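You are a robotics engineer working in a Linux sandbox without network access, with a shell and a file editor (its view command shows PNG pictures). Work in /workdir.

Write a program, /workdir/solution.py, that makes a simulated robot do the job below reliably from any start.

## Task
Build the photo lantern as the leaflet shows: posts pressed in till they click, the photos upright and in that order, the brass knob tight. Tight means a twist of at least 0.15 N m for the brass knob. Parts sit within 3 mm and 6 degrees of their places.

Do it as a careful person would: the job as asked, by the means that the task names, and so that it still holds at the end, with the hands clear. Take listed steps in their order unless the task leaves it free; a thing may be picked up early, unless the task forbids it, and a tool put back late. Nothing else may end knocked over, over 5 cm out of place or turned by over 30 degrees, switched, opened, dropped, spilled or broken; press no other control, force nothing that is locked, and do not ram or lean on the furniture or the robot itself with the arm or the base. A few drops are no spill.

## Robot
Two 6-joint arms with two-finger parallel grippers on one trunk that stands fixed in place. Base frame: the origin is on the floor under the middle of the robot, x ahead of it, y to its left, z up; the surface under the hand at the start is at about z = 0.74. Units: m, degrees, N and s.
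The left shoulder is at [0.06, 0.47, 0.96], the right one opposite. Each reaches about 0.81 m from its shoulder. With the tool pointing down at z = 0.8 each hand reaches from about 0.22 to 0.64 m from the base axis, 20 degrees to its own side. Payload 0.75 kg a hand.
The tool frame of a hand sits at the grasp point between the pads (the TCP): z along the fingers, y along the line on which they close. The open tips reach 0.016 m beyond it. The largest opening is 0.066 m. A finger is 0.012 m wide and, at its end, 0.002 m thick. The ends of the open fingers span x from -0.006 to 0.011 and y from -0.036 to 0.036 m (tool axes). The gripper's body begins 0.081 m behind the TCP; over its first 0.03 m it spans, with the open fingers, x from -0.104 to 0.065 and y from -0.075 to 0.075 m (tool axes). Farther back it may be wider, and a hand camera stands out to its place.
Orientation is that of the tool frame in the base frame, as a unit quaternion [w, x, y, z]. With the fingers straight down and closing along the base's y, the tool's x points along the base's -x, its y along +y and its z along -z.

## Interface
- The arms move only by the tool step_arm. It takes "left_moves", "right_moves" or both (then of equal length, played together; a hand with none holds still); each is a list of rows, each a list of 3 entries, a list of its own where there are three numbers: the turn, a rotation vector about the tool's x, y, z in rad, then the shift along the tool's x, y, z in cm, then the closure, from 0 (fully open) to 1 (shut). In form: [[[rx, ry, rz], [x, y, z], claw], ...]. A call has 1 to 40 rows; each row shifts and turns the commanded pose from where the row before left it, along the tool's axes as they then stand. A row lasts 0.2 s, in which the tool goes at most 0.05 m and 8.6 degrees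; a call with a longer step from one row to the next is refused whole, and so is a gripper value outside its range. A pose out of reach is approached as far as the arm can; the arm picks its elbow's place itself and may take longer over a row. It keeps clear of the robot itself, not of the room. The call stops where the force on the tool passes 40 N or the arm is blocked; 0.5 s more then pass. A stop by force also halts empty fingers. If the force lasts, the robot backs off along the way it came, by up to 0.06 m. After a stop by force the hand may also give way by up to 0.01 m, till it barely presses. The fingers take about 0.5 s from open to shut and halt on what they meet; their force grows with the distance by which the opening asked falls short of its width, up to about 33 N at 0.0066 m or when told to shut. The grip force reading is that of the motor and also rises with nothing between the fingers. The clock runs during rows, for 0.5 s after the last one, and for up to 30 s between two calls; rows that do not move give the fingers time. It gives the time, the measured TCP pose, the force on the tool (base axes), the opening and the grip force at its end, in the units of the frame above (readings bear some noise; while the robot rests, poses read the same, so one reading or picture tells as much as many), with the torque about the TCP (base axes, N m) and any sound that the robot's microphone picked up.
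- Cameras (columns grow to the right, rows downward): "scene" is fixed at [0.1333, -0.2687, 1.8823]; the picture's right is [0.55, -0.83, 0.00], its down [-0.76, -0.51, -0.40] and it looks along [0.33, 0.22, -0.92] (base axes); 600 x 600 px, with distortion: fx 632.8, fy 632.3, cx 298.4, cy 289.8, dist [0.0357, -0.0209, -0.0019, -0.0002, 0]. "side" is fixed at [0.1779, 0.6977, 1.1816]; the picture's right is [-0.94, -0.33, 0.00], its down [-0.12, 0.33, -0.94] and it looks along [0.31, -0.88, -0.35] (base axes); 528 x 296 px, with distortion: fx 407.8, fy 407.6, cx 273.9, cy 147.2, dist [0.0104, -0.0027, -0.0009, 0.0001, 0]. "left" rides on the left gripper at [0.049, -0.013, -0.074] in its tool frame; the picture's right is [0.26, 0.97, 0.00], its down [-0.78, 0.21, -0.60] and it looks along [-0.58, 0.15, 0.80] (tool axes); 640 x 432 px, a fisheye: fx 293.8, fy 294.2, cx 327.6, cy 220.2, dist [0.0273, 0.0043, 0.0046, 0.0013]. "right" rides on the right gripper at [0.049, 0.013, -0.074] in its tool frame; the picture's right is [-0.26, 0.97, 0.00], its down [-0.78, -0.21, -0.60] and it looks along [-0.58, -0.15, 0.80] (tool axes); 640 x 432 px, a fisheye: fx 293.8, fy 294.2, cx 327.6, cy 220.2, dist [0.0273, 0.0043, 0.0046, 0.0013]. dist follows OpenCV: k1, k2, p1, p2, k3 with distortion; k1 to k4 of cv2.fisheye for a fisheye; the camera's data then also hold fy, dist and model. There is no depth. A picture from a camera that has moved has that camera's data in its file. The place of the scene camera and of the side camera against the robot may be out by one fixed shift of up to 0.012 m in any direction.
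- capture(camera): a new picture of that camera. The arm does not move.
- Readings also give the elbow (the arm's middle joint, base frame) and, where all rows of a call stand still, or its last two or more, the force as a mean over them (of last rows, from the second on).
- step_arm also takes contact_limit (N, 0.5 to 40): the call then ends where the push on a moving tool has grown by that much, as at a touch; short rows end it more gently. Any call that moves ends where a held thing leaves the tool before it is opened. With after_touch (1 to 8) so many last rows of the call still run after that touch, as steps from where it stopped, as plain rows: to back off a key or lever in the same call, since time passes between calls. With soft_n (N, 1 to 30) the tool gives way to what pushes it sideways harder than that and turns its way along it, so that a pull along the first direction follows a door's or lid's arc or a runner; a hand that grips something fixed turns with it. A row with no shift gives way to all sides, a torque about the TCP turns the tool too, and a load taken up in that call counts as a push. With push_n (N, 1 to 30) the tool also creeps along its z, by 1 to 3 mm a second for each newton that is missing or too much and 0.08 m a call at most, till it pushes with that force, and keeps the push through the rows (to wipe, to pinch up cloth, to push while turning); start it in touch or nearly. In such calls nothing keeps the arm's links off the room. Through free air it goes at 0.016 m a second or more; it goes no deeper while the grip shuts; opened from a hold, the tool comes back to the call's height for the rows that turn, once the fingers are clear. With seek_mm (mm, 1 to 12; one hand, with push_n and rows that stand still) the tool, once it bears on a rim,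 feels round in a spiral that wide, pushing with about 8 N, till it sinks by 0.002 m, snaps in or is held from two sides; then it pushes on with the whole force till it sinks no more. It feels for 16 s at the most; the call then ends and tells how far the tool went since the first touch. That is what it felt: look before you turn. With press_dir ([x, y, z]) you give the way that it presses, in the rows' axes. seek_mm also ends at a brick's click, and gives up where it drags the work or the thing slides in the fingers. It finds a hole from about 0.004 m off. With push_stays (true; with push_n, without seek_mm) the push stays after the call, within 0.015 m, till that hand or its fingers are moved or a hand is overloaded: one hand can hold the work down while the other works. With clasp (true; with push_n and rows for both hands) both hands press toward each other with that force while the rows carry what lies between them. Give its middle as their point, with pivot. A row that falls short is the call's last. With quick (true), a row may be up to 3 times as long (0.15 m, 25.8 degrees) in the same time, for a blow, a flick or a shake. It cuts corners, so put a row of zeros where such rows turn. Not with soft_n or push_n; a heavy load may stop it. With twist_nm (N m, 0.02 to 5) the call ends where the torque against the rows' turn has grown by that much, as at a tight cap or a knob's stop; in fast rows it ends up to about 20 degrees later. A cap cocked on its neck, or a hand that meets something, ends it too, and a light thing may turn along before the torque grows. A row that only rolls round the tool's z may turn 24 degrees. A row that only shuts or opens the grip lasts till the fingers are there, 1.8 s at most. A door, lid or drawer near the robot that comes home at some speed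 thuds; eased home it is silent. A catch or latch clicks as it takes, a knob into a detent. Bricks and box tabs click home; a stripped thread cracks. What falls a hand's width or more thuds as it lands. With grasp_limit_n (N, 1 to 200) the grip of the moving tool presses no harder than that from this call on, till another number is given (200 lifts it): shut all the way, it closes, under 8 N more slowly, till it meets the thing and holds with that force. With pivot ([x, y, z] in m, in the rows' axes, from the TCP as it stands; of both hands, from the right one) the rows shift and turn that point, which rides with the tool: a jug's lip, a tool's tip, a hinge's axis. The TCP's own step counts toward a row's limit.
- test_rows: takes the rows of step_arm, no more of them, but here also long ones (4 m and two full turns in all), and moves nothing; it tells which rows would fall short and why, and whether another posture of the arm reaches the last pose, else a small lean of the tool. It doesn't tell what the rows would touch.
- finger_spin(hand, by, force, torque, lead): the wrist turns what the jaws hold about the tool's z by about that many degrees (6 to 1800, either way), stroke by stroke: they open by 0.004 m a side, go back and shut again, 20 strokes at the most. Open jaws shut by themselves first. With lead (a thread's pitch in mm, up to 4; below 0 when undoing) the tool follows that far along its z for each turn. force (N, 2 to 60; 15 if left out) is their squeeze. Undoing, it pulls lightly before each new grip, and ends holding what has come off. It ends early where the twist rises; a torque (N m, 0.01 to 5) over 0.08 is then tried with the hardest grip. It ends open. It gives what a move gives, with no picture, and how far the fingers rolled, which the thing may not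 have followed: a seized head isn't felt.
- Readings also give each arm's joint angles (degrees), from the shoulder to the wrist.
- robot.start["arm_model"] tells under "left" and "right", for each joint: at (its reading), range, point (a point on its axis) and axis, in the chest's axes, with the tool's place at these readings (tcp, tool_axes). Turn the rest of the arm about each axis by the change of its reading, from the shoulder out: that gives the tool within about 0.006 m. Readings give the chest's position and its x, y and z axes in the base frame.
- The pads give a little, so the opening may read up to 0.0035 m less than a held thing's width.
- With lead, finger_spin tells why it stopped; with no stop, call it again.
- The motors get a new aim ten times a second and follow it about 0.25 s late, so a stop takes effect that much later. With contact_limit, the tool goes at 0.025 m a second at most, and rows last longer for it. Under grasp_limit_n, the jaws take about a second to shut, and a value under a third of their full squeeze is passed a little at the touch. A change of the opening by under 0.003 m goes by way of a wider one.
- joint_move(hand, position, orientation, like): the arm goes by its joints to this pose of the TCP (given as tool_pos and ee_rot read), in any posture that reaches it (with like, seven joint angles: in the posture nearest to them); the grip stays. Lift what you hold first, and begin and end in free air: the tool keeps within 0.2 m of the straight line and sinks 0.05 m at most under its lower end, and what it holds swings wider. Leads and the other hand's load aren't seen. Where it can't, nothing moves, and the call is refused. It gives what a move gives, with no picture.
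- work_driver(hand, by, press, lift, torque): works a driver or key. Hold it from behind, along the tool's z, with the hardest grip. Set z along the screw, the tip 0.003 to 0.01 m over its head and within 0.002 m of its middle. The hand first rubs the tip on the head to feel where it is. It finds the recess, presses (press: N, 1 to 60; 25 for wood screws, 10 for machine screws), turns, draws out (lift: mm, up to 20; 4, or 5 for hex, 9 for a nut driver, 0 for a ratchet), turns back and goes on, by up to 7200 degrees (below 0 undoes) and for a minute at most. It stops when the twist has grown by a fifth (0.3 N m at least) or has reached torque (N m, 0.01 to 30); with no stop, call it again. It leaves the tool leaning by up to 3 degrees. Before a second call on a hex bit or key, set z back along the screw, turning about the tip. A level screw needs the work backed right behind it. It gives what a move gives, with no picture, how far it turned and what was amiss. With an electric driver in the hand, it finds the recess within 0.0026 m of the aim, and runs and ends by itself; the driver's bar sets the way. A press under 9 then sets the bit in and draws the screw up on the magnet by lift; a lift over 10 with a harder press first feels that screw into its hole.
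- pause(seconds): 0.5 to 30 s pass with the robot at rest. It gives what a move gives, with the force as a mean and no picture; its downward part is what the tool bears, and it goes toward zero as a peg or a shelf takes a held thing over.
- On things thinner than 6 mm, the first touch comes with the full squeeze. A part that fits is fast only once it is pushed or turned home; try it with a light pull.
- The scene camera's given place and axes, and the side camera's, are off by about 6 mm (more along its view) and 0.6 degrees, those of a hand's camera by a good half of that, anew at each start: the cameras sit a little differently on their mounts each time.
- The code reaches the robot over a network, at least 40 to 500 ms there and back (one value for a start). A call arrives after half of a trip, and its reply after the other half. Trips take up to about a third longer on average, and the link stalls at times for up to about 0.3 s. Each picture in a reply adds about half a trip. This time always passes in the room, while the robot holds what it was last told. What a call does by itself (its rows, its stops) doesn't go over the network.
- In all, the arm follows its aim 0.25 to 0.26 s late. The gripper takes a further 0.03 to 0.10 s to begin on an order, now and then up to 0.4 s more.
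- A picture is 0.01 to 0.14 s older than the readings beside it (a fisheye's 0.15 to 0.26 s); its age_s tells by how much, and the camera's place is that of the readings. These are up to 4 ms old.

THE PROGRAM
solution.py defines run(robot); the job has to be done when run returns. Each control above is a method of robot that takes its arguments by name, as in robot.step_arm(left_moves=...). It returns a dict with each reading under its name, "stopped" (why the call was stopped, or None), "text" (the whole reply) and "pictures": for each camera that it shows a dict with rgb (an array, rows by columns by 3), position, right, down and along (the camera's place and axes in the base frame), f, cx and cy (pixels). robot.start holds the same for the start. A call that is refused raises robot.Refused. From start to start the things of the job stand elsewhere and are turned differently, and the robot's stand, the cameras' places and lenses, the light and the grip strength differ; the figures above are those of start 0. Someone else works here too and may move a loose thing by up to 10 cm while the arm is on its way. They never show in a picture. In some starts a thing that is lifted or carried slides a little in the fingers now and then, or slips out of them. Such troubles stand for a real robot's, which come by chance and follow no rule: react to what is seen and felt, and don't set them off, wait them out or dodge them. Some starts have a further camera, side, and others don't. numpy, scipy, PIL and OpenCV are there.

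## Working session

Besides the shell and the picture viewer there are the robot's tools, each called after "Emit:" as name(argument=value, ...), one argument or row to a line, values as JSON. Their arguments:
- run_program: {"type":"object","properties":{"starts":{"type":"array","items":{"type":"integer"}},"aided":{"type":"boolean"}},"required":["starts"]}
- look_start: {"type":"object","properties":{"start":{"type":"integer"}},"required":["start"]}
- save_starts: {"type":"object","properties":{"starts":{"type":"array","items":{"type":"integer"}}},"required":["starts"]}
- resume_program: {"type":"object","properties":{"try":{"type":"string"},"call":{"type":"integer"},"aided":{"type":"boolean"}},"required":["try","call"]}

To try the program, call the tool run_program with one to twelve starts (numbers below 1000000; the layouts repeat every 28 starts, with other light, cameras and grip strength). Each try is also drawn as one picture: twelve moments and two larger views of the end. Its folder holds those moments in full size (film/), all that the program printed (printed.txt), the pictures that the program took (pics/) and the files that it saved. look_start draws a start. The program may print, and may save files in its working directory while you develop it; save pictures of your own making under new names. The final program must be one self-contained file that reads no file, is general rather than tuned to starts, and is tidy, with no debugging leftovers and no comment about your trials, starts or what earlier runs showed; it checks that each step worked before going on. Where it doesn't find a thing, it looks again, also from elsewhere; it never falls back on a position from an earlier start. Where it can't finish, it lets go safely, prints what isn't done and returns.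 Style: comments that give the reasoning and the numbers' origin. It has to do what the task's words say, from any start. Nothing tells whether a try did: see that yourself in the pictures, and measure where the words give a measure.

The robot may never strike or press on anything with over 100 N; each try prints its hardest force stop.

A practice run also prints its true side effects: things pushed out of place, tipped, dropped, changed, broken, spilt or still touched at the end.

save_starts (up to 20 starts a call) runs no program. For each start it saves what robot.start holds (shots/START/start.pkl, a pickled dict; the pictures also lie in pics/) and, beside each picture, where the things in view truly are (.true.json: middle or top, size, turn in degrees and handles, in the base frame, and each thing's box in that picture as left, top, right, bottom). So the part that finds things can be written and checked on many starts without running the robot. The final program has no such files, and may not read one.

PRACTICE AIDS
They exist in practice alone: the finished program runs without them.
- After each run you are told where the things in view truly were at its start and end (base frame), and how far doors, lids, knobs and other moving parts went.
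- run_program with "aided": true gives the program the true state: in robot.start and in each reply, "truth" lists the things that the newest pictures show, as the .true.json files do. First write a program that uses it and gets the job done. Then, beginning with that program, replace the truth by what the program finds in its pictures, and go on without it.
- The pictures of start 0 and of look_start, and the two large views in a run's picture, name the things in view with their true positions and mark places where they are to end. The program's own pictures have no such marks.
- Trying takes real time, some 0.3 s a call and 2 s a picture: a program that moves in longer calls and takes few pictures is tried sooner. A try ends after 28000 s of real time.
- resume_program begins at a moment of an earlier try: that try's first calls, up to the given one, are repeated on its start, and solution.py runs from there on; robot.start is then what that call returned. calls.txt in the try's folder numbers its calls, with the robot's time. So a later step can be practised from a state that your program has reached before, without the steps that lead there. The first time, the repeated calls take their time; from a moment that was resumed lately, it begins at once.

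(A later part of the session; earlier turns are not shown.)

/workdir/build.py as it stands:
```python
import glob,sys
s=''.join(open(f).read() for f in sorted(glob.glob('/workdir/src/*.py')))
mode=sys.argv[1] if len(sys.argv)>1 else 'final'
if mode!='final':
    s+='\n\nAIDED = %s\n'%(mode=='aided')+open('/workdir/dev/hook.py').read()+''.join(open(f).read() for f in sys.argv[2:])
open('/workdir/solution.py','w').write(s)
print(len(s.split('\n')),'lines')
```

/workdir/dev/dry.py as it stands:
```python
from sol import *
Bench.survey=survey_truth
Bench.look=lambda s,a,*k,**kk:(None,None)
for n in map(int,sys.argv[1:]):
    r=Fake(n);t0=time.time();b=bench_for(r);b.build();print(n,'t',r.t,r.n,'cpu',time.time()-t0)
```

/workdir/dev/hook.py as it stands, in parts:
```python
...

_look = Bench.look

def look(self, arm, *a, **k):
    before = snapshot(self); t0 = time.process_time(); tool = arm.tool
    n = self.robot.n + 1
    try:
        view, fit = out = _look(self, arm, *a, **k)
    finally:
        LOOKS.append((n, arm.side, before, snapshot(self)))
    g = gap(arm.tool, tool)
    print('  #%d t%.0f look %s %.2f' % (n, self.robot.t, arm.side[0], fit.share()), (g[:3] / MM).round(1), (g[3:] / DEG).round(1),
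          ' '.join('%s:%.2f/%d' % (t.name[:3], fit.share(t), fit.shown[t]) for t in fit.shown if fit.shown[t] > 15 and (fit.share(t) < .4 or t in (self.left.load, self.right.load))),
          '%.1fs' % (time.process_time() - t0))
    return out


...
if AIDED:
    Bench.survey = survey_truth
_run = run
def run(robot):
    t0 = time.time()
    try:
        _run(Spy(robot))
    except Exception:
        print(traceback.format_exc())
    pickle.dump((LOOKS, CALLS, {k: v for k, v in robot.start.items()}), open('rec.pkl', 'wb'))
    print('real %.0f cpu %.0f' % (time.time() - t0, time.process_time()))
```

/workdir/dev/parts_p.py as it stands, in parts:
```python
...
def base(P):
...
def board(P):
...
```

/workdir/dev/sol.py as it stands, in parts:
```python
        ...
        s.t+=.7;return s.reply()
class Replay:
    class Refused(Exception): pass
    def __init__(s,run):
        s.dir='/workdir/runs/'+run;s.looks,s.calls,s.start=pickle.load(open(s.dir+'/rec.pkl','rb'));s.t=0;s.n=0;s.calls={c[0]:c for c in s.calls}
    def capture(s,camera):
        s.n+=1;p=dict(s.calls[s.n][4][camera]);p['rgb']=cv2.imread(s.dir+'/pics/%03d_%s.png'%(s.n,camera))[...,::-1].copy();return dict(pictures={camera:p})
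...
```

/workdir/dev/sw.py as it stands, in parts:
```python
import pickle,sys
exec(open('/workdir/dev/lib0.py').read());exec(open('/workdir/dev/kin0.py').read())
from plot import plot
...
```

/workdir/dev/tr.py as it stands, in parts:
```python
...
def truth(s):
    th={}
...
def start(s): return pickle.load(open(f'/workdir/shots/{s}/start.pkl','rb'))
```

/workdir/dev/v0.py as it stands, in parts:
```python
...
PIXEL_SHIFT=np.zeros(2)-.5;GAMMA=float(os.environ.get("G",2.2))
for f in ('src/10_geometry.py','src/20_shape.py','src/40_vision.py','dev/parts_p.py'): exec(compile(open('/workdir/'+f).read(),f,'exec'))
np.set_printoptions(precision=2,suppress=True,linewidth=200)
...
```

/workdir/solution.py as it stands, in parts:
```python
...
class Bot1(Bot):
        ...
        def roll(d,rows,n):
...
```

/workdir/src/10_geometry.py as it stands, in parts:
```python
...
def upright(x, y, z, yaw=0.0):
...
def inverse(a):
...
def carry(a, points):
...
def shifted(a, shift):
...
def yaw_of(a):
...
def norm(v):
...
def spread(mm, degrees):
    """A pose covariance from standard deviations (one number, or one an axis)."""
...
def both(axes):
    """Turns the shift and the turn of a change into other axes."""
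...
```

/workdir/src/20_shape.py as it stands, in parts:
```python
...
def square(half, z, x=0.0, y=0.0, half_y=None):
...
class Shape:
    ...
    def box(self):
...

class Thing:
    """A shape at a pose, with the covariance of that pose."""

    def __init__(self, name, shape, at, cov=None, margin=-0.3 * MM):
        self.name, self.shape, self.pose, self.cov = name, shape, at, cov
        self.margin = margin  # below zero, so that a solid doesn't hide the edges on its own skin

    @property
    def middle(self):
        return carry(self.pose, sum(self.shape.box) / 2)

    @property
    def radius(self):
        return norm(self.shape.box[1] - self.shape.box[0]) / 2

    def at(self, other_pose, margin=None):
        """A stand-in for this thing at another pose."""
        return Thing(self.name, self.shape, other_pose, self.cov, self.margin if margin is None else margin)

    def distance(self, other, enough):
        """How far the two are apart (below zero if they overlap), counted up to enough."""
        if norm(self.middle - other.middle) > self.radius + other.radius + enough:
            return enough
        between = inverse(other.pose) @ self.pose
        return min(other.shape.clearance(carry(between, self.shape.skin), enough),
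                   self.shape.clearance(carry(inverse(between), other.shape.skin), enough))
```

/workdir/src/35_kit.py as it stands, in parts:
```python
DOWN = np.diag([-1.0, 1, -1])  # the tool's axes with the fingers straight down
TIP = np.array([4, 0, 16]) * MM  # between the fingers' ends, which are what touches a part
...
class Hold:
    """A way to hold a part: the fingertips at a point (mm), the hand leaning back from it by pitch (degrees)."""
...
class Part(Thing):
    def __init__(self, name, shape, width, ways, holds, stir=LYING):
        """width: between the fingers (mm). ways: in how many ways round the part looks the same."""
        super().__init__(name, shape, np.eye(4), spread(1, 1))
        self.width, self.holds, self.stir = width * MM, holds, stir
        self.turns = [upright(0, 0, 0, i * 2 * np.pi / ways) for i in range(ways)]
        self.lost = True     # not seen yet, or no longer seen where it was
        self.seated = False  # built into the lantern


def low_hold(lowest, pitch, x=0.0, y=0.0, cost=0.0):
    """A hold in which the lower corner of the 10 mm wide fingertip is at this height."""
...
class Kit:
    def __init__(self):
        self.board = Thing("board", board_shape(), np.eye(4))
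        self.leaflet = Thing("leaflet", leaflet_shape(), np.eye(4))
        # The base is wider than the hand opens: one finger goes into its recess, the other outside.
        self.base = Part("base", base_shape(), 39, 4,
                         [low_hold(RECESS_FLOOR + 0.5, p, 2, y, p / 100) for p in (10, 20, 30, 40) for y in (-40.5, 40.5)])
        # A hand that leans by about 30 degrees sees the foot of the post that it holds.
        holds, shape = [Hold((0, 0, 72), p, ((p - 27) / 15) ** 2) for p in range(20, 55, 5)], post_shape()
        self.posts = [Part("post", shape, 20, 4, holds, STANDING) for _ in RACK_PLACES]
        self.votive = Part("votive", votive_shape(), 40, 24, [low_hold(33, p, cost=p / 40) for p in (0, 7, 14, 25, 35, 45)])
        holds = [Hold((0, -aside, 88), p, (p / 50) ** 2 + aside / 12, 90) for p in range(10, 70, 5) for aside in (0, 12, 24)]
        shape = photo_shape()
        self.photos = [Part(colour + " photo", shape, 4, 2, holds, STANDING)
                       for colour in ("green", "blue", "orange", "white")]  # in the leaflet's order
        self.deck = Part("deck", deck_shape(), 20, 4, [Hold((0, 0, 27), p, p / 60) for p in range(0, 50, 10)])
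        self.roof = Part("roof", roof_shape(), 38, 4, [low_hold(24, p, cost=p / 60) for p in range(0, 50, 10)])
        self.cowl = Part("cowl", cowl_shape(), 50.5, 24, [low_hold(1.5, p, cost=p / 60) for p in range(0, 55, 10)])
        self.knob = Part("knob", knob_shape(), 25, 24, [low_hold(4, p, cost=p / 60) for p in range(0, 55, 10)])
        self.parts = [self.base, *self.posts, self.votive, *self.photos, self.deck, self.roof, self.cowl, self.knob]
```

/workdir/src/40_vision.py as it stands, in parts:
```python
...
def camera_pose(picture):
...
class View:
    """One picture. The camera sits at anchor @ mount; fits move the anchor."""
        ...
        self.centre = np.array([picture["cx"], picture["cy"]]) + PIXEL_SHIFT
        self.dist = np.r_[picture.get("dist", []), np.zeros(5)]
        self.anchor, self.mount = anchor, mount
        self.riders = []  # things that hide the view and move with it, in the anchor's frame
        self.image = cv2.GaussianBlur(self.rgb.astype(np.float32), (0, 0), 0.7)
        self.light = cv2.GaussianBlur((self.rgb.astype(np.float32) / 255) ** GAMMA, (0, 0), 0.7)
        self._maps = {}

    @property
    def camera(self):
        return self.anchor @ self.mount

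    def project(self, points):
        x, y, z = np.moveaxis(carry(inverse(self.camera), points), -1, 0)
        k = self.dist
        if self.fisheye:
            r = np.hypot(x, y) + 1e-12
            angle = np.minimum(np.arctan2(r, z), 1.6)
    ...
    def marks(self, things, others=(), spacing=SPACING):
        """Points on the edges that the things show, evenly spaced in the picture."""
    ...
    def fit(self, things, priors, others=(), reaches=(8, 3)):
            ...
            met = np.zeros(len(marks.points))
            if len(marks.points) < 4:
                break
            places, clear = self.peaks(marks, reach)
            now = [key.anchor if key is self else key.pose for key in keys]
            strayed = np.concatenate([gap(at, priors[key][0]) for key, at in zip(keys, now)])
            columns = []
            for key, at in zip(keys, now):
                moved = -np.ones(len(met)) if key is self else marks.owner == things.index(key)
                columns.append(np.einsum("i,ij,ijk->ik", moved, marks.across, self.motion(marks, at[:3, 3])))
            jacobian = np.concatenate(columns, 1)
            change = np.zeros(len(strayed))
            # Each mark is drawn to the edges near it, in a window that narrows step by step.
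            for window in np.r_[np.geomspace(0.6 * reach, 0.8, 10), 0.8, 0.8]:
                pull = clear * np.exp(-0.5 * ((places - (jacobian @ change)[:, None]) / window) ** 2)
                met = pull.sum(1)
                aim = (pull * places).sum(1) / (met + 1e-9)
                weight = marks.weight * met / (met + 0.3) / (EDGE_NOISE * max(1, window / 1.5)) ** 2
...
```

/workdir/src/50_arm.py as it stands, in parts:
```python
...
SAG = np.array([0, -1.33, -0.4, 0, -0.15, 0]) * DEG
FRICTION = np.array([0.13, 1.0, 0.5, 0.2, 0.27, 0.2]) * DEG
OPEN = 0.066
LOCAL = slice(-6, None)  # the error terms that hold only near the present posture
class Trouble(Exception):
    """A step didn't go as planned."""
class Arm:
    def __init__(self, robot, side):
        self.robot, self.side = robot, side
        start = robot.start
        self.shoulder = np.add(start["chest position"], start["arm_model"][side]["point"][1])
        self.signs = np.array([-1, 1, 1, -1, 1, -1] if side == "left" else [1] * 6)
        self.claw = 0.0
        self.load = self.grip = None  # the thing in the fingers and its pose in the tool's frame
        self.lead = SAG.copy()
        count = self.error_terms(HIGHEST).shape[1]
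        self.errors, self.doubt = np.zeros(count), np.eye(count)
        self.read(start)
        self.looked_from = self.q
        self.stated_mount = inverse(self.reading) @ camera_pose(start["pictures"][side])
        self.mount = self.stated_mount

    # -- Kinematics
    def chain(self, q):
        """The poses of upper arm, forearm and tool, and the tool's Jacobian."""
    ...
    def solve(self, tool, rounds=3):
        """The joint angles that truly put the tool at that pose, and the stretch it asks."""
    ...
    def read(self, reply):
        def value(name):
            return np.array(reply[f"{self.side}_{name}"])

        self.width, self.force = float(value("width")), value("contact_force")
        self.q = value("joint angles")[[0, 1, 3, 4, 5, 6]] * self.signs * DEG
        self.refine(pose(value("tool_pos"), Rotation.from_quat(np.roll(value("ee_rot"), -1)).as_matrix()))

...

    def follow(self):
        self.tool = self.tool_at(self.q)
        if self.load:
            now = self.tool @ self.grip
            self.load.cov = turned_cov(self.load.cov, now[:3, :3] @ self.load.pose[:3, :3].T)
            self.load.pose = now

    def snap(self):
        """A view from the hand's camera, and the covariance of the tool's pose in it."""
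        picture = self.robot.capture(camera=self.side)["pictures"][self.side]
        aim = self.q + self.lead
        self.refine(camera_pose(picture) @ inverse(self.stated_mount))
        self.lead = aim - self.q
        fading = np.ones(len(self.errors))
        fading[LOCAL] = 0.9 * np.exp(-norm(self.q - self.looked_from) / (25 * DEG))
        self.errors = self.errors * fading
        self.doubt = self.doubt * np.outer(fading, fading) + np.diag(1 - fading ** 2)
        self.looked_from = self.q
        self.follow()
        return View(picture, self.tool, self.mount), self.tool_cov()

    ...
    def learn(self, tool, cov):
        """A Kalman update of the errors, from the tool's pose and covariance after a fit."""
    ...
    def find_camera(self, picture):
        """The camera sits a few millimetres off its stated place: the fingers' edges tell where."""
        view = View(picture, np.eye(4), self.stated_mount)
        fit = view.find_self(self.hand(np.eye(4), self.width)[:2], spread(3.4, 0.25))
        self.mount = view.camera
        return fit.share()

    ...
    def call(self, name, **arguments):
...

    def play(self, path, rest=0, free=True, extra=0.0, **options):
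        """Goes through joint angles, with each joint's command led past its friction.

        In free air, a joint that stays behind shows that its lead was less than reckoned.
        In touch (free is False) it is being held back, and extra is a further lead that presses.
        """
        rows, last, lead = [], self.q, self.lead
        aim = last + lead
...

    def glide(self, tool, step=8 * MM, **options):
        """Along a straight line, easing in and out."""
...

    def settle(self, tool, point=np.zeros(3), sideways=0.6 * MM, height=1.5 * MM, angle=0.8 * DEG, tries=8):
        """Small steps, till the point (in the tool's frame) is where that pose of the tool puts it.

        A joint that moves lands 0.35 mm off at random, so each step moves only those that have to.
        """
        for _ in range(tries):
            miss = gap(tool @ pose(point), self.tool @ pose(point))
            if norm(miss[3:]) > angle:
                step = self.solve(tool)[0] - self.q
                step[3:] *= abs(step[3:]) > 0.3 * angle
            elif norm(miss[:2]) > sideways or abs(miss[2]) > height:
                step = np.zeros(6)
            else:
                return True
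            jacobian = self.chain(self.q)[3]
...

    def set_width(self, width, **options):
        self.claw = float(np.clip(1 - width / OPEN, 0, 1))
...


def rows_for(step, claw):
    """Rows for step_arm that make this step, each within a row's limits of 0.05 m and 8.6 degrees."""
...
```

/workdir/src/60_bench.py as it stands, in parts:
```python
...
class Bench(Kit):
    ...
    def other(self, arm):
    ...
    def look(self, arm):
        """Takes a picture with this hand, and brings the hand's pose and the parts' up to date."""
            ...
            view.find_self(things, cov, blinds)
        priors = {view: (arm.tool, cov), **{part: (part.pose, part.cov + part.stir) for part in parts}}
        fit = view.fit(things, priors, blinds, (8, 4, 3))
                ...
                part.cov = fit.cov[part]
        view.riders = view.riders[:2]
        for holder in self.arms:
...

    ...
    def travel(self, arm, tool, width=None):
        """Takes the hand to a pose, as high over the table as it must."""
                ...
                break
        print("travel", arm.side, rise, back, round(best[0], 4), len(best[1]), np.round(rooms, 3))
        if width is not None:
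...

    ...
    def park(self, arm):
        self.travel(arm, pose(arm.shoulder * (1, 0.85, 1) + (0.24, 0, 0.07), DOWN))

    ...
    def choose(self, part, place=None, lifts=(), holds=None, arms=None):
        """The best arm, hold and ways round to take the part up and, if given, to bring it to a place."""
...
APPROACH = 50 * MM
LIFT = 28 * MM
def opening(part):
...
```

```bash
cd /workdir && export OMP_NUM_THREADS=1 && python3 - <<'E'
import re
def sub(f,a,b,c=1):
    s=open(f).read(); assert a in s,(f,a); open(f,'w').write(s.replace(a,b) if c==0 else s.replace(a,b,c))
def between(f,a,b,new):
    s=open(f).read(); i=s.index(a); j=s.index(b,i); open(f,'w').write(s[:i]+new+s[j:])
open('dev/ed.py','w').write('''def sub(f,a,b,c=1):
    f='/workdir/'+f;s=open(f).read(); assert a in s,(f,a); open(f,'w').write(s.replace(a,b) if c==0 else s.replace(a,b,c))
def between(f,a,b,new):
    f='/workdir/'+f;s=open(f).read(); i=s.index(a); j=s.index(b,i) if b else len(s); open(f,'w').write(s[:i]+new+s[j:])
''')
# things that ride on others
between('src/20_shape.py','class Thing:','    @property\n    def middle','''class Thing:
    """A shape at a pose, with the covariance of that pose. It may ride on another thing, its carrier."""

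    def __init__(self, name, shape, at, cov=None, margin=-0.3 * MM):
        self.name, self.shape, self.own, self.cov, self.carrier = name, shape, at, cov, None
        self.margin = margin  # below zero, so that a solid doesn't hide the edges on its own skin

    @property
    def pose(self):
        return self.carrier.pose @ self.own if self.carrier else self.own

    @pose.setter
    def pose(self, at):
        self.own = inverse(self.carrier.pose) @ at if self.carrier else at

''')
sub('src/40_vision.py','''                moved = -np.ones(len(met)) if key is self else marks.owner == things.index(key)
''','''                moved = np.array([-1 if key is self else key in (thing, thing.carrier) for thing in things])[marks.owner]
''')
sub('src/35_kit.py','''        self.seated = False  # built into the lantern
''','''        self.seat = None  # its pose against the base, once it is built in
''')
f='src/50_arm.py'
sub(f,'''        self.lead = SAG.copy()
        count''','''        self.friction = FRICTION
        count''')
sub(f,'''        self.looked_from = self.q
        self.stated_mount = inverse(self.reading) @ camera_pose(start["pictures"][side])
        self.mount = self.stated_mount
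''','''        self.aim = self.q + SAG  # the joint angles of the commanded pose, as far as they are known
        self.looked_from = self.q
        self.mount = inverse(self.reading) @ camera_pose(start["pictures"][side])
''')
between(f,'        self.q = value("joint angles")','    def follow','''        self.reading = pose(value("tool_pos"), Rotation.from_quat(np.roll(value("ee_rot"), -1)).as_matrix())
        # The joints read to 0.1 degrees, which is 1 mm at the hand; the pose fills in the rest.
        q = value("joint angles")[[0, 1, 3, 4, 5, 6]] * self.signs * DEG
        _, _, tool, jacobian = self.chain(q)
        weighted = jacobian.T @ np.linalg.inv(spread(0.04, 0.04))
        self.q = q + np.linalg.solve(weighted @ jacobian + np.eye(6) / (0.1 * DEG) ** 2, weighted @ gap(self.reading, tool))
        self.follow()

''')
between(f,'        picture = self.robot.capture','        fading = np.ones','''        self.call("pause", seconds=0.5)  # a picture is up to 0.26 s old
        picture = self.robot.capture(camera=self.side)["pictures"][self.side]
''')
sub(f,'View(picture, np.eye(4), self.stated_mount)','View(picture, np.eye(4), self.mount)')
between(f,'    def play(','    def glide','''    def play(self, path, rest=0, free=True, **options):
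        """Goes through joint angles, with each joint's command led past its friction.

        In free air, a joint that ends off its goal shows that its lead was misjudged.
        In touch (free is False) it is being held back, and nothing is learnt from it.
        """
        rows, goal, sense = [], self.q, np.zeros(6)
        now = self.chain(self.aim)[2]
        for q in path:
            moves = abs(q - goal) > 0.02 * DEG
            sense, goal = np.where(moves, np.sign(q - goal), sense), np.where(moves, q, goal)
            self.aim = goal + SAG + sense * self.friction
            step = inverse(now) @ self.chain(self.aim)[2]
            now = now @ step
            rows += rows_for(step, self.claw)
        rows += rows_for(np.eye(4), self.claw) * rest
        for first in range(0, len(rows), 40):
            reply = self.call("step_arm", **{self.side + "_moves": rows[first:first + 40]}, **options)
            if reply["stopped"] or "out of reach" in reply["text"]:
                self.aim = self.q + SAG
                raise Trouble(reply["stopped"] or "out of reach")
        if free and len(path):
            # A miss within the scatter of a single move is mostly chance, so only a part of it counts.
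            miss = goal - self.q
            chance = np.clip(miss, -2 * SCATTER, 2 * SCATTER)
            self.aim = self.aim - miss + 0.6 * chance
            self.friction = np.clip(self.friction + 0.08 * sense * chance, FRICTION / 2, FRICTION * 2)
        return reply

''')
sub(f,'''OPEN = 0.066''','''SCATTER = np.array([0.1, 0.15, 0.2, 0.2, 0.2, 0.2]) * DEG  # of where a joint lands, from move to move
OPEN = 0.066''')
between(f,'    def settle(','    def set_width','''    def settle(self, tool, point=np.zeros(3), sideways=0.6 * MM, height=1.5 * MM, angle=0.8 * DEG, tries=8):
        """Small steps, till the point (in the tool's frame) is where that pose of the tool puts it.

        Each joint that moves adds its scatter, so those that are nearly right are left alone.
        """
        for _ in range(tries):
            miss = gap(tool @ pose(point), self.tool @ pose(point))
            if norm(miss[:2]) < sideways and abs(miss[2]) < height and norm(miss[3:]) < angle:
                return True
            step = self.solve(shifted(tool, -Z * miss[2] * (abs(miss[2]) < 0.7 * height)))[0] - self.q
            self.play([self.q + np.clip(step, -3 * DEG, 3 * DEG)])
        return False

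''')
f='src/60_bench.py'
between(f,'        priors = {view:','        view.riders = view.riders[:2]','''        loose = [part for part in parts if not part.carrier]
        priors = {view: (arm.tool, cov), **{part: (part.pose, part.cov + part.stir) for part in loose}}
        fit = view.fit(things, priors, blinds, (8, 4, 3))
        arm.learn(view.anchor, fit.cov[view])
        for part in loose:
            if fit.shown[part] > 8:
                part.cov = fit.cov[part]
''')
E
cat > src/80_steps.py <<'E'


class Builder(Bench):
    def take(self, part, arm, hold):
        self.travel(arm, part.pose @ hold.tool @ pose(-APPROACH * Z), opening(part))
        self.look(arm)
        arm.settle(part.pose @ hold.tool @ pose(-APPROACH * Z), TIP, 2 * MM, 5 * MM, 2 * DEG, 2)
        arm.glide(shifted(part.pose @ hold.tool, 3 * MM * Z))
        self.look(arm)
        arm.settle(part.pose @ hold.tool, TIP, 0.8 * MM, 1 * MM)
        arm.set_width(0)
        note("width", arm.width)
        arm.load, arm.grip = part, inverse(arm.tool) @ part.pose
        part.cov = spread(1, 1.5)

    def release(self, arm):
        part = arm.load
        arm.play([arm.q], free=False)
        arm.load = None
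        arm.set_width(part.width + 8 * MM)
        arm.glide(arm.tool @ pose(-APPROACH * Z))

    def sink(self, arm, seat, to, step, lag):
        """Lowers the held part to a height over its seat, unless it stays behind by lag. Returns the height reached."""
        asked = height = arm.load.pose[2, 3] - seat[2, 3]
        while height > to and height - asked < lag:
            asked = min(asked, height) - np.clip(height - to, 3 * MM, step)
            reply = arm.glide(shifted(seat, asked * Z) @ inverse(arm.grip), 6 * MM, free=False)
            height = arm.load.pose[2, 3] - seat[2, 3]
            state("sink %.1f" % (asked / MM), arm, seat, reply)
            if "snap" in reply["text"]:
                break
        return height

    def insert(self, arm, way, entry, lift):
        part = arm.load
        def seat():
            return self.base.pose @ way
        def tool(height):
            return shifted(seat(), height * Z) @ inverse(arm.grip)
        def foot():
            return carry(arm.grip, part.shape.box[0][2] * Z)
        self.travel(arm, tool(lift))
        self.look(arm)
        arm.settle(tool(lift), foot(), 2 * MM, 5 * MM, 2 * DEG, 3)
        for attempt in range(12):
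            arm.glide(tool(entry + 4 * MM), 5 * MM)
            self.look(arm)
            ok = arm.settle(tool(entry + 2 * MM), foot(), 0.5 * MM, 1 * MM, 0.6 * DEG)
            state("settled %s" % ok, arm, seat())
            if self.sink(arm, seat(), entry - 3 * MM, 4 * MM, 4 * MM) < entry - 2 * MM:
                break
        else:
            note("not in")
            if part is not self.knob:
                raise Trouble("it doesn't go in")
        note("ENTERED", part.name, attempt)
        self.sink(arm, seat(), -5 * MM, 15 * MM, 12 * MM if part in self.posts else 5 * MM)

    def install(self, part, place, entry, lift, raise_by=LIFT, holds=None):
        entry, lift = entry * MM, lift * MM
        cost, choice = self.choose(part, self.base.pose @ place, (lift,), holds)
        if not choice:
            raise Trouble("no hold for " + part.name)
        arm, hold, part.pose, at = choice
        way = inverse(self.base.pose) @ at
        note("PART", part.name, round(cost, 2), arm.side, hold.pitch, self.robot.n)
        self.park(self.other(arm))
        self.take(part, arm, hold)
        arm.glide(shifted(arm.tool, raise_by * part.pose[:3, 2]), 5 * MM)
        self.look(arm)
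        self.insert(arm, way, entry, lift)
        if part is self.knob:
            for _ in range(4):
                reply = arm.call("finger_spin", hand=arm.side, by=1080, force=25, torque=0.25, lead=1.0)
                note(reply["text"])
                arm.aim = arm.q + SAG
                if "tight" in reply["text"] or "twist" in reply["text"]:
                    break
        self.release(arm)
        part.cov = spread(1, 1)
        self.look(arm)
        g = gap(part.pose, self.base.pose @ way)
        note("RELEASED", g[:3] / MM, g[3:] / DEG)
        part.carrier, part.own, part.seat = self.base, way, way

    def slide_base(self, target):
        cost, (arm, hold, self.base.pose, at) = self.choose(self.base, target)
        note("base", cost, arm.side, hold.pitch)
        self.take(self.base, arm, hold)
        arm.glide(at @ inverse(arm.grip), 5 * MM, rest=1, free=False)
        self.base.cov = spread((3, 3, 0.2), (0.2, 0.2, 3))
        self.look(arm)
        self.release(arm)
        self.base.pose = upright(*self.base.pose[:2, 3], BOARD_Z, yaw_of(self.base.pose))
        self.base.cov = spread((1, 1, 0.05), (0.05, 0.05, 1))
        self.look(arm)
        note(gap(self.base.pose, at))

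    def build(self):
        self.survey()
        for arm in self.arms:
            self.park(arm)
        for arm in self.arms:
            self.look(arm)
        self.slide_base(upright(max(0.365, self.board.pose[0, 3] - 0.105), -0.02, BOARD_Z, 0))
        corners = sorted(square(CORNER, BASE_TOP), key=lambda c: -norm(carry(self.base.pose, np.array(c) * MM) - self.right.shoulder))
        for post, corner in zip(self.posts, corners):
            self.install(post, pose(np.array(corner) * MM), TENON, TENON + 15)
        self.install(self.votive, pose(RECESS_FLOOR * MM * Z), 5, 125)
        for i, photo in enumerate(self.photos):
            self.install(photo, upright(0, 0, 0, i * 90 * DEG) @ pose(np.array([CORNER, 0, BASE_TOP]) * MM), POST_TOP, PEG_TOP + 12)
        level = BASE_TOP + POST_TOP
        self.install(self.deck, pose(level * MM * Z), 9, 25)
        self.install(self.roof, pose((level + 10) * MM * Z), 33, 65)
        self.install(self.cowl, pose((level + 44) * MM * Z), 18, 32)
        self.install(self.knob, pose((level + 56) * MM * Z), 6, 20, holds=[Hold((-3, 0, 4), 0)])
        for arm in self.arms:
            self.park(arm)


def run(robot):
    Builder(robot).build()
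E
python3 - <<'E'
import sys;sys.path.insert(0,'/workdir/dev')
from ed import *
sub('src/60_bench.py','''        self.travel(arm, pose(arm.shoulder * (1, 0.85, 1) + (0.24, 0, 0.07), DOWN))''','''        aside = pose(arm.shoulder * (1, 0.85, 1) + (0.24, 0, 0.07), DOWN)
        if norm(gap(aside, arm.tool)[:3]) > 0.05:
            self.travel(arm, aside)''')
sub('src/60_bench.py','print("travel"','note("travel"')
sub('dev/hook.py','_look = Bench.look','''LOG = []


def note(*a):
    LOG.append(' '.join(str(x) for x in a))
    if ECHO:
        print(LOG[-1])


ECHO = False


def state(tag, arm, seat, reply=None):
    low = pose(arm.load.shape.box[0][2] * Z)
    g = both(seat[:3, :3].T) @ gap(arm.load.pose @ low, seat @ low)
    note('   #%d' % arm.robot.n, tag, (g[:3] / MM).round(1), (g[3:] / DEG).round(1), arm.force,
         [l for l in reply["text"].split("\\n") if not l.startswith(("left", "right", "chest", "t:"))] or '' if reply else "")


_look = Bench.look''')
sub('dev/hook.py',"    print('  #%d t","    note('  #%d t")
sub('dev/hook.py',"        print(traceback.format_exc())","        note(traceback.format_exc()); print(traceback.format_exc()[-150:])\n    open('log.txt', 'w').write('\\n'.join(LOG) + '\\n')")
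sub('dev/dry.py','Bench.survey','import sol;sol.ECHO=True\nBench.survey')
sub('src/35_kit.py','[low_hold(33, p, cost=p / 40) for p in (0, 7, 14, 25, 35, 45)]','[low_hold(38, p, cost=p / 40) for p in (0, 7, 14, 25, 35, 45)]')
E
python3 - <<'E'
import sys;sys.path.insert(0,'/workdir/dev')
import tr
for s in range(28):
    th,p=tr.truth(s)
    print(s,' '.join('%s(%.2f,%.2f%s)'%(n.split()[-1][:4],*th[n]['centre'][:2],',%d'%((th[n]['yaw']+45)%90-45) if 'base' in n else '') for n in ('lantern project board','weighted lantern base','roof deck','pitched roof','flameless votive','roof cowl','brass knob') if n in th))
E
python3 dev/dry.py 4 | grep -v "sink\|settled"
```

```text
0 boar(0.47,-0.04) base(0.55,-0.03,43) deck(0.37,0.11) roof(0.37,-0.24) voti(0.59,-0.43) cowl(0.41,-0.38) knob(0.39,-0.15)
1 boar(0.46,0.06) base(0.56,0.07,-1) deck(0.38,0.32) roof(0.34,-0.06) voti(0.48,-0.27) cowl(0.40,-0.20) knob(0.48,-0.12)
2 boar(0.46,-0.04) base(0.52,-0.02,-13) deck(0.34,0.13) roof(0.46,-0.19) voti(0.30,-0.08) cowl(0.39,-0.04) knob(0.54,-0.29)
3 boar(0.47,-0.04) base(0.51,-0.04,0) deck(0.34,0.13) roof(0.40,-0.35) voti(0.60,-0.43) cowl(0.50,-0.17) knob(0.31,-0.08)
4 boar(0.47,0.01) base(0.38,-0.02,-23) deck(0.34,0.17) roof(0.37,-0.20) voti(0.55,-0.13) cowl(0.59,-0.02) knob(0.36,-0.30)
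5 base(0.41,0.07,6) deck(0.38,0.27) roof(0.47,-0.10) voti(0.41,-0.36) cowl(0.54,-0.25) knob(0.32,-0.14)
6 base(0.34,0.06,-6) deck(0.33,0.26) roof(0.30,-0.22) voti(0.34,-0.07) cowl(0.70,-0.26) knob(0.56,0.01)
7 boar(0.42,0.01) base(0.41,0.01,5) deck(0.34,0.25) roof(0.35,-0.31) voti(0.36,-0.15) cowl(0.28,-0.19) knob(0.51,-0.38)
8 boar(0.47,0.01) base(0.35,0.05,-2) deck(0.38,0.30) roof(0.34,-0.09) voti(0.54,-0.11) cowl(0.49,0.05) knob(0.36,-0.26)
9 base(0.36,-0.03,-17) deck(0.39,0.14) roof(0.51,-0.35) voti(0.34,-0.15) cowl(0.62,-0.40) knob(0.41,-0.36)
10 boar(0.42,-0.04) base(0.33,-0.12,-12) deck(0.32,0.10) roof(0.32,-0.32) voti(0.56,0.01) cowl(0.48,-0.20) knob(0.49,-0.09)
11 boar(0.47,0.01) base(0.54,0.00,-42) deck(0.36,0.26) roof(0.35,-0.22) voti(0.32,-0.11) cowl(0.33,0.04) knob(0.49,-0.34)
12 boar(0.42,0.07) base(0.46,0.07,0) deck(0.36,0.31) roof(0.32,-0.21) voti(0.42,-0.17) cowl(0.35,0.13) knob(0.34,-0.06)
13 boar(0.47,-0.04) base(0.37,0.12,-5) deck(0.39,0.29) roof(0.42,-0.31) voti(0.40,-0.03) cowl(0.52,-0.19) knob(0.34,-0.03)
14 boar(0.47,0.07) base(0.37,0.06,20) deck(0.40,0.31) roof(0.34,-0.19) voti(0.63,-0.31) cowl(0.47,-0.21) knob(0.47,-0.06)
15 base(0.46,-0.05,2) deck(0.34,0.39) roof(0.34,-0.18) voti(0.49,0.26) cowl(0.28,0.16) knob(0.31,0.06)
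16 boar(0.42,-0.09) base(0.41,-0.10,-15) deck(0.34,0.15) roof(0.31,-0.39) voti(0.42,-0.30) cowl(0.28,-0.17) knob(0.41,-0.39)
17 base(0.55,-0.03,-13) deck(0.36,0.22) roof(0.35,-0.29) voti(0.42,-0.12) cowl(0.48,-0.40) knob(0.34,-0.09)
18 base(0.41,-0.03,-43) deck(0.36,0.13) roof(0.36,-0.29) voti(0.62,0.02) cowl(0.71,-0.36) knob(0.48,-0.36)
19 base(0.51,0.00,-14) deck(0.34,0.14) roof(0.44,-0.36) voti(0.33,-0.26) cowl(0.28,-0.03) knob(0.27,-0.11)
20 base(0.38,-0.06,26) deck(0.40,0.16) roof(0.36,-0.23) voti(0.54,-0.39) cowl(0.46,-0.28) knob(0.30,-0.34)
21 boar(0.46,-0.03) base(0.54,-0.02,7) deck(0.38,0.29) roof(0.34,0.03) voti(0.36,-0.17) cowl(0.33,-0.27) knob(0.43,-0.10)
22 boar(0.47,-0.04) base(0.56,-0.04,38) deck(0.40,0.25) roof(0.34,-0.11) voti(0.54,0.16) cowl(0.64,-0.43) knob(0.44,-0.19)
23 boar(0.42,0.01) base(0.34,0.08,-9) deck(0.32,0.24) roof(0.46,-0.31) voti(0.32,-0.08) cowl(0.36,-0.31) knob(0.67,-0.23)
24 base(0.36,0.09,-19) deck(0.39,0.38) roof(0.36,-0.09) voti(0.52,-0.33) cowl(0.73,-0.27) knob(0.47,-0.15)
25 base(0.51,0.01,-19) deck(0.35,0.34) roof(0.34,-0.20) voti(0.28,-0.29) cowl(0.34,0.08) knob(0.28,-0.01)
26 boar(0.42,0.01) base(0.42,-0.01,2) deck(0.34,0.31) roof(0.42,-0.16) voti(0.30,0.07) cowl(0.35,-0.30) knob(0.67,-0.25)
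27 boar(0.47,0.01) base(0.37,-0.08,-5) deck(0.37,0.22) roof(0.40,-0.22) voti(0.42,0.06) cowl(0.61,-0.01) knob(0.53,-0.11)
travel right None 0 0.0 14 [0.03 0.03]
travel left None 0 0.0 13 [0.03 0.03]
base 0.11793674903281555 right 10
travel right None 0 0.0 18 [0.03 0.03]
width 0.0
[-0. -0.  0.  0.  0.  0.]
PART post 0.24 right 30 10
travel right None 0 0.0 16 [0.03 0.01]
width 0.0
travel right 0.04 0 0.0 19 [0.01 0.01]
ENTERED post 0
RELEASED [ 0.15 -0.06 -7.92] [ 0.01 -0.01 -0.01]
PART post 0.1 right 25 25
travel right 0 0 0.0 16 [0.01 0.01]
width 0.0
travel right 0.13 0 0.0 25 [0.01 0.01]
ENTERED post 0
RELEASED [ 0.11 -0.04 -7.96] [ 0.   -0.   -0.01]
PART post 0.12 right 25 40
travel right 0.04 0 0.0 18 [0.01 0.01]
width 0.0
travel right 0.08 0 0.0 21 [0.01 0.01]
ENTERED post 0
RELEASED [ 0.07 -0.05 -7.98] [ 0.   -0.   -0.01]
PART post 0.08 right 25 55
travel right 0 0 0.0 16 [0.01 0.01]
width 0.0
travel right 0.04 0.08 0.0 22 [0.01 0.01]
ENTERED post 0
RELEASED [ 0.06 -0.02 -7.98] [ 0.   -0.   -0.01]
PART votive 1.76 right 7 70
travel right 0.04 0 0.0 15 [0.02 0.03]
width 0.0
travel right 0.04 0 0.0 16 [0.02 0.02]
ENTERED votive 0
RELEASED [ 0.08 -0.05 -7.99] [-0.01 -0.01  0.  ]
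PART green photo 0.18 left 10 85
travel right 0 0 0.0 22 [0.01 0.03]
travel left None 0 0.0 15 [0.03 0.03]
width 0.0
travel left 0.04 0 0.0 22 [0.01 0.01]
ENTERED green photo 0
RELEASED [ 0.06 -0.39 -5.  ] [-0.1  -0.02  0.01]
PART blue photo 0.19 left 15 106
travel left 0.04 0 0.0 19 [0.03 0.03]
width 0.0
travel left 0.04 0 0.0 23 [0.01 0.01]
ENTERED blue photo 0
RELEASED [ 0.22 -0.11 -5.01] [-0.04 -0.05 -0.  ]
PART orange photo 2.38 left 40 126
travel left 0.04 0 0.0 19 [0.03 0.02]
width 0.0
travel left 0.04 0 0.0 26 [0.01 0.01]
ENTERED orange photo 0
RELEASED [ 0.06 -0.07 -8.  ] [-0.02 -0.01  0.  ]
PART white photo 0.7 left 30 147
travel left 0.08 0 0.0 23 [0.01 0.02]
width 0.0
travel left 0 0 0.0 15 [0.01 0.01]
ENTERED white photo 0
RELEASED [ 0.03  0.   -5.  ] [-0. -0.  0.]
PART deck 0.4 left 10 167
travel left 0.04 0 0.0 20 [0.02 0.02]
width 0.0
travel left 0.04 0 0.0 21 [0.03 0.02]
ENTERED deck 0
RELEASED [ 0.1   0.05 -7.94] [ 0.   -0.02  0.  ]
PART roof 0.78 right 10 182
travel left None 0 0.0 18 [0.01 0.03]
travel right None 0 0.0 12 [0.03 0.03]
width 0.0
travel right 0.04 0 0.0 24 [0.03 0.01]
ENTERED roof 0
RELEASED [ 0.07 -0.05 -5.01] [-0.01 -0.01  0.  ]
PART cowl 1.6 right 40 199
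travel right 0.2 0.05 -0.0015 24 [0.03 0.01]
width 0.0
travel right 0 0 0.0 16 [0.03 0.01]
ENTERED cowl 0
RELEASED [ 0.01 -0.   -8.  ] [ 0. -0. -0.]
PART knob 1.99 right 0 215
travel right 0 0 0.0 18 [0.02 0.03]
width 0.0
travel right 0 0 0.0 26 [0.03 0.01]
ENTERED knob 0Traceback (most recent call last):
  File "/workdir/dev/dry.py", line 6, in <module>
    r=Fake(n);t0=time.time();b=bench_for(r);b.build();print(n,'t',r.t,r.n,'cpu',time.time()-t0)
                                            ~~~~~~~^^
  File "/workdir/src/80_steps.py", line 117, in build
    self.install(self.knob, pose((level + 56) * MM * Z), 6, 20, holds=[Hold((-3, 0, 4), 0)])
    ~~~~~~~~~~~~^^^^^^^^^^^^^^^^^^^^^^^^^^^^^^^^^^^^^^^^^^^^^^^^^^^^^^^^^^^^^^^^^^^^^^^^^^^^
  File "/workdir/src/80_steps.py", line 75, in install
    reply = arm.call("finger_spin", hand=arm.side, by=1080, force=25, torque=0.25, lead=1.0)
  File "/workdir/src/50_arm.py", line 166, in call
    reply = getattr(self.robot, name)(**arguments)
            ~~~~~~~^^^^^^^^^^^^^^^^^^
AttributeError: 'Fake' object has no attribute 'finger_spin'
```

```bash
cd /workdir && export OMP_NUM_THREADS=1 && python3 - <<'E'
import sys;sys.path.insert(0,'/workdir/dev')
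from ed import *
sub('dev/sol.py','class Replay','''    def finger_spin(s,**k): return s.reply()
    def pause(s,**k): return s.reply()
class Replay''')
sub('dev/sol.py','    def capture(s,camera):','''    def pause(s,**k):
        s.n+=1;return s.calls[s.n][3]
    def capture(s,camera):''')
E
python3 dev/dry.py 7 16 9 2>&1 | grep "PART\|cpu\|Trouble\| -0.0[0-9]* [0-9]* \[" ; python3 build.py aided
```

```text
PART post 0.11 right 25 10
PART post 0.1 right 25 26
PART post 0.13 right 25 41
PART post 0.08 right 25 56
PART votive 1.46 right 7 71
PART green photo 2.76 left 40 86
PART blue photo 0.66 left 25 108
PART orange photo 0.21 left 10 128
PART white photo 0.16 left 15 149
PART deck 0.39 left 10 169
PART roof 0.79 right 10 184
PART cowl 0.52 right 10 201
    r=Fake(n);t0=time.time();b=bench_for(r);b.build();print(n,'t',r.t,r.n,'cpu',time.time()-t0)
    raise Trouble("no hold for " + part.name)
sol.Trouble: no hold for knob
1359 lines
```

Emit:
run_program(
  starts=[4,7,16,9],
  aided=true,
)

```text
start 4: the program ran to its end; ended at 824 s after 625 calls; force stops 0; side effects: none; picture: runs/010_start4/film.png
truly, at the start (base frame, m): weighted lantern base middle [0.38, -0.016, 0.764], turned 157.0 degrees; flameless votive middle [0.55, -0.132, 0.782], turned -4.0 degrees; spring photo middle [0.485, 0.162, 0.799], turned -89.0 degrees; summer photo middle [0.598, 0.289, 0.799], turned -89.0 degrees; autumn photo middle [0.483, 0.287, 0.799], turned -89.0 degrees; winter photo middle [0.6, 0.164, 0.799], turned -89.0 degrees; roof deck middle [0.343, 0.175, 0.78], turned -7.0 degrees; pitched roof middle [0.368, -0.2, 0.766], turned -89.0 degrees; roof cowl middle [0.587, -0.016, 0.755], turned -175.0 degrees; grooved post middle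 [0.602, -0.111, 0.812], turned -89.0 degrees; grooved post middle [0.603, -0.171, 0.812], turned -89.0 degrees; grooved post middle [0.604, -0.231, 0.812], turned -89.0 degrees; grooved post middle [0.605, -0.291, 0.812], turned -89.0 degrees; brass knob middle [0.359, -0.304, 0.759], turned 119.0 degrees; lantern project board middle [0.465, 0.012, 0.751], turned -89.0 degrees; yellow baby t-shirt middle [0.553, -0.878, 0.765], its own corners (two of the hem, then the upper outer ends) [[0.509, -0.857, 0.746], [0.541, -0.861, 0.747], [0.491, -0.848, 0.748], [0.584, -0.932, 0.746]], the middle of its top edge [0.561, -0.809, 0.747], 28% lying open
truly, at the end (base frame, m): weighted lantern base middle [0.369, -0.022, 0.764], turned 177.0 degrees; flameless votive middle [0.369, -0.021, 0.807], turned 43.0 degrees; spring photo middle [0.371, 0.023, 0.829], turned -3.0 degrees; summer photo middle [0.324, -0.02, 0.829], turned -93.0 degrees; autumn photo middle [0.366, -0.067, 0.829], turned -3.0 degrees; winter photo middle [0.414, -0.024, 0.829], turned -93.0 degrees; roof deck middle [0.368, -0.021, 0.912], turned -93.0 degrees; pitched roof middle [0.368, -0.021, 0.908], turned -3.0 degrees; roof cowl middle [0.368, -0.021, 0.931], turned -130.0 degrees; grooved post middle [0.416, 0.021, 0.828], turned -4.0 degrees; grooved post middle [0.326, 0.025, 0.828], turned -4.0 degrees; grooved post middle [0.412, -0.069, 0.828], turned -4.0 degrees; grooved post middle [0.322, -0.065, 0.828], turned -3.0 degrees; brass knob middle [0.368, -0.021, 0.953], turned 0.0 degrees
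real 1372 cpu 74

start 7: the program ran to its end; ended at 330 s after 200 calls; force stops 0; side effects: none; picture: runs/010_start7/film.png
truly, at the start (base frame, m): weighted lantern base middle [0.41, 0.006, 0.764], turned -175.0 degrees; flameless votive middle [0.362, -0.152, 0.782], turned -175.0 degrees; spring photo middle [0.442, 0.165, 0.799], turned -90.0 degrees; summer photo middle [0.557, 0.29, 0.799], turned -90.0 degrees; autumn photo middle [0.442, 0.29, 0.799], turned -90.0 degrees; winter photo middle [0.557, 0.165, 0.799], turned -90.0 degrees; roof deck middle [0.339, 0.253, 0.78], turned -151.0 degrees; pitched roof middle [0.349, -0.313, 0.766], turned -112.0 degrees; roof cowl middle [0.279, -0.188, 0.755], turned -28.0 degrees; grooved post middle [0.555, -0.11, 0.812], turned -90.0 degrees; grooved post middle [0.555, -0.17, 0.812], turned -90.0 degrees; grooved post middle [0.555, -0.23, 0.812], turned -90.0 degrees; grooved post middle [0.555, -0.29, 0.812], turned -90.0 degrees; brass knob middle [0.51, -0.38, 0.75], turned -132.0 degrees; lantern project board middle [0.42, 0.015, 0.751], turned -90.0 degrees
truly, at the end (base frame, m): weighted lantern base middle [0.376, -0.014, 0.764], turned -179.0 degrees; flameless votive middle [0.376, -0.013, 0.807], turned -149.0 degrees; spring photo middle [0.442, 0.165, 0.799], turned -90.0 degrees; summer photo middle [0.557, 0.29, 0.799], turned -90.0 degrees; autumn photo middle [0.442, 0.29, 0.799], turned -90.0 degrees; winter photo middle [0.557, 0.165, 0.799], turned -90.0 degrees; roof deck middle [0.339, 0.253, 0.78], turned -151.0 degrees; pitched roof middle [0.349, -0.313, 0.766], turned -112.0 degrees; roof cowl middle [0.279, -0.188, 0.755], turned -29.0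 degrees; grooved post middle [0.42, 0.032, 0.828], turned 1.0 degrees; grooved post middle [0.33, 0.03, 0.828], turned 0.0 degrees; grooved post middle [0.422, -0.058, 0.828], turned 1.0 degrees; grooved post middle [0.332, -0.06, 0.828], turned 1.0 degrees; brass knob middle [0.51, -0.38, 0.75], turned -132.0 degrees; lantern project board middle [0.42, 0.015, 0.751], turned -90.0 degrees; lantern leaflet middle [0.727, 0.131, 0.873], turned -93.0 degrees
^^^^^^^^^^^^^^^
  File "solution.py", line 1185, in install
    raise Trouble("no hold for " + part.name)
<run_path>.Trouble: no hold for green photo

real 465 cpu 29

start 16: the program ran to its end; ended at 924 s after 608 calls; force stops 0; side effects: none; picture: runs/010_start16/film.png
truly, at the start (base frame, m): weighted lantern base middle [0.409, -0.101, 0.764], turned 75.0 degrees; flameless votive middle [0.416, -0.304, 0.782], turned -133.0 degrees; spring photo middle [0.442, 0.065, 0.799], turned -90.0 degrees; summer photo middle [0.557, 0.19, 0.799], turned -90.0 degrees; autumn photo middle [0.442, 0.19, 0.799], turned -90.0 degrees; winter photo middle [0.557, 0.065, 0.799], turned -90.0 degrees; roof deck middle [0.345, 0.149, 0.78], turned 40.0 degrees; pitched roof middle [0.308, -0.394, 0.766], turned 105.0 degrees; roof cowl middle [0.278, -0.169, 0.755], turned -13.0 degrees; grooved post middle [0.555, -0.21, 0.812], turned -90.0 degrees; grooved post middle [0.555, -0.27, 0.812], turned -90.0 degrees; grooved post middle [0.555, -0.33, 0.812], turned -90.0 degrees; grooved post middle [0.555, -0.39, 0.812], turned -90.0 degrees; brass knob middle [0.414, -0.389, 0.759], turned 150.0 degrees; lantern project board middle [0.42, -0.085, 0.751], turned -90.0 degrees
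truly, at the end (base frame, m): weighted lantern base middle [0.378, -0.037, 0.764], turned 86.0 degrees; flameless votive middle [0.378, -0.037, 0.807], turned -80.0 degrees; spring photo middle [0.382, 0.007, 0.829], turned -4.0 degrees; summer photo middle [0.333, -0.034, 0.829], turned -94.0 degrees; autumn photo middle [0.375, -0.082, 0.829], turned -4.0 degrees; winter photo middle [0.423, -0.041, 0.829], turned -94.0 degrees; roof deck middle [0.379, -0.036, 0.912], turned -94.0 degrees; pitched roof middle [0.379, -0.037, 0.908], turned 86.0 degrees; roof cowl middle [0.379, -0.036, 0.931], turned -35.0 degrees; grooved post middle [0.427, 0.004, 0.828], turned -5.0 degrees; grooved post middle [0.337, 0.011, 0.828], turned -5.0 degrees; grooved post middle [0.42, -0.085, 0.828], turned -5.0 degrees; grooved post middle [0.33, -0.079, 0.828], turned -5.0 degrees; brass knob middle [0.379, -0.036, 0.951], turned 91.0 degrees; lantern project board middle [0.42, -0.085, 0.751], turned -90.0 degrees
real 1544 cpu 80

start 9: the program ran to its end; ended at 580 s after 420 calls; force stops 1, the hardest at 44 N; side effects: lantern board is still touched; picture: runs/010_start9/film.png
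truly, at the start (base frame, m): weighted lantern base middle [0.359, -0.031, 0.764], turned 73.0 degrees; flameless votive middle [0.337, -0.146, 0.782], turned -142.0 degrees; spring photo middle [0.492, 0.115, 0.799], turned -90.0 degrees; summer photo middle [0.607, 0.24, 0.799], turned -90.0 degrees; autumn photo middle [0.492, 0.24, 0.799], turned -90.0 degrees; winter photo middle [0.607, 0.115, 0.799], turned -90.0 degrees; roof deck middle [0.389, 0.139, 0.78], turned 165.0 degrees; pitched roof middle [0.512, -0.351, 0.766], turned -85.0 degrees; roof cowl middle [0.62, -0.404, 0.751], turned -62.0 degrees; grooved post middle [0.605, -0.16, 0.812], turned -90.0 degrees; grooved post middle [0.605, -0.22, 0.812], turned -90.0 degrees; grooved post middle [0.605, -0.28, 0.812], turned -90.0 degrees; grooved post middle [0.605, -0.34, 0.812], turned -90.0 degrees; brass knob middle [0.406, -0.36, 0.759], turned -171.0 degrees; yellow baby t-shirt middle [0.553, -0.928, 0.765], its own corners (two of the hem, then the upper outer ends) [[0.509, -0.907, 0.746], [0.541, -0.911, 0.747], [0.491, -0.898, 0.748], [0.584, -0.982, 0.746]], the middle of its top edge [0.561, -0.859, 0.747], 28% lying open; linen basket middle [0.545, -0.92, 0.757], turned -90.0 degrees
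truly, at the end (base frame, m): weighted lantern base middle [0.366, -0.024, 0.764], turned 86.0 degrees; flameless votive middle [0.366, -0.023, 0.807], turned -124.0 degrees; spring photo middle [0.369, 0.021, 0.829], turned -4.0 degrees; summer photo middle [0.321, -0.021, 0.829], turned -94.0 degrees; autumn photo middle [0.362, -0.069, 0.829], turned -4.0 degrees; winter photo middle [0.411, -0.028, 0.829], turned -94.0 degrees; roof deck middle [0.366, -0.023, 0.912], turned 86.0 degrees; pitched roof middle [0.367, -0.023, 0.908], turned -4.0 degrees; roof cowl middle [0.62, -0.404, 0.751], turned -62.0 degrees; grooved post middle [0.414, 0.017, 0.828], turned -5.0 degrees; grooved post middle [0.324, 0.024, 0.828], turned -5.0 degrees; grooved post middle [0.407, -0.073, 0.828], turned -5.0 degrees; grooved post middle [0.317, -0.066, 0.828], turned -5.0 degrees; brass knob middle [0.406, -0.36, 0.759], turned -171.0 degrees; lantern leaflet middle [0.762, -0.048, 0.873], turned -90.0 degrees; lantern project board middle [0.47, -0.035, 0.751], turned -90.0 degrees
row 1 (right hand): the force on the tool passed its limit at 44 N (the readings are from after the stop); the commanded pose is now the measured one

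real 842 cpu 54
```

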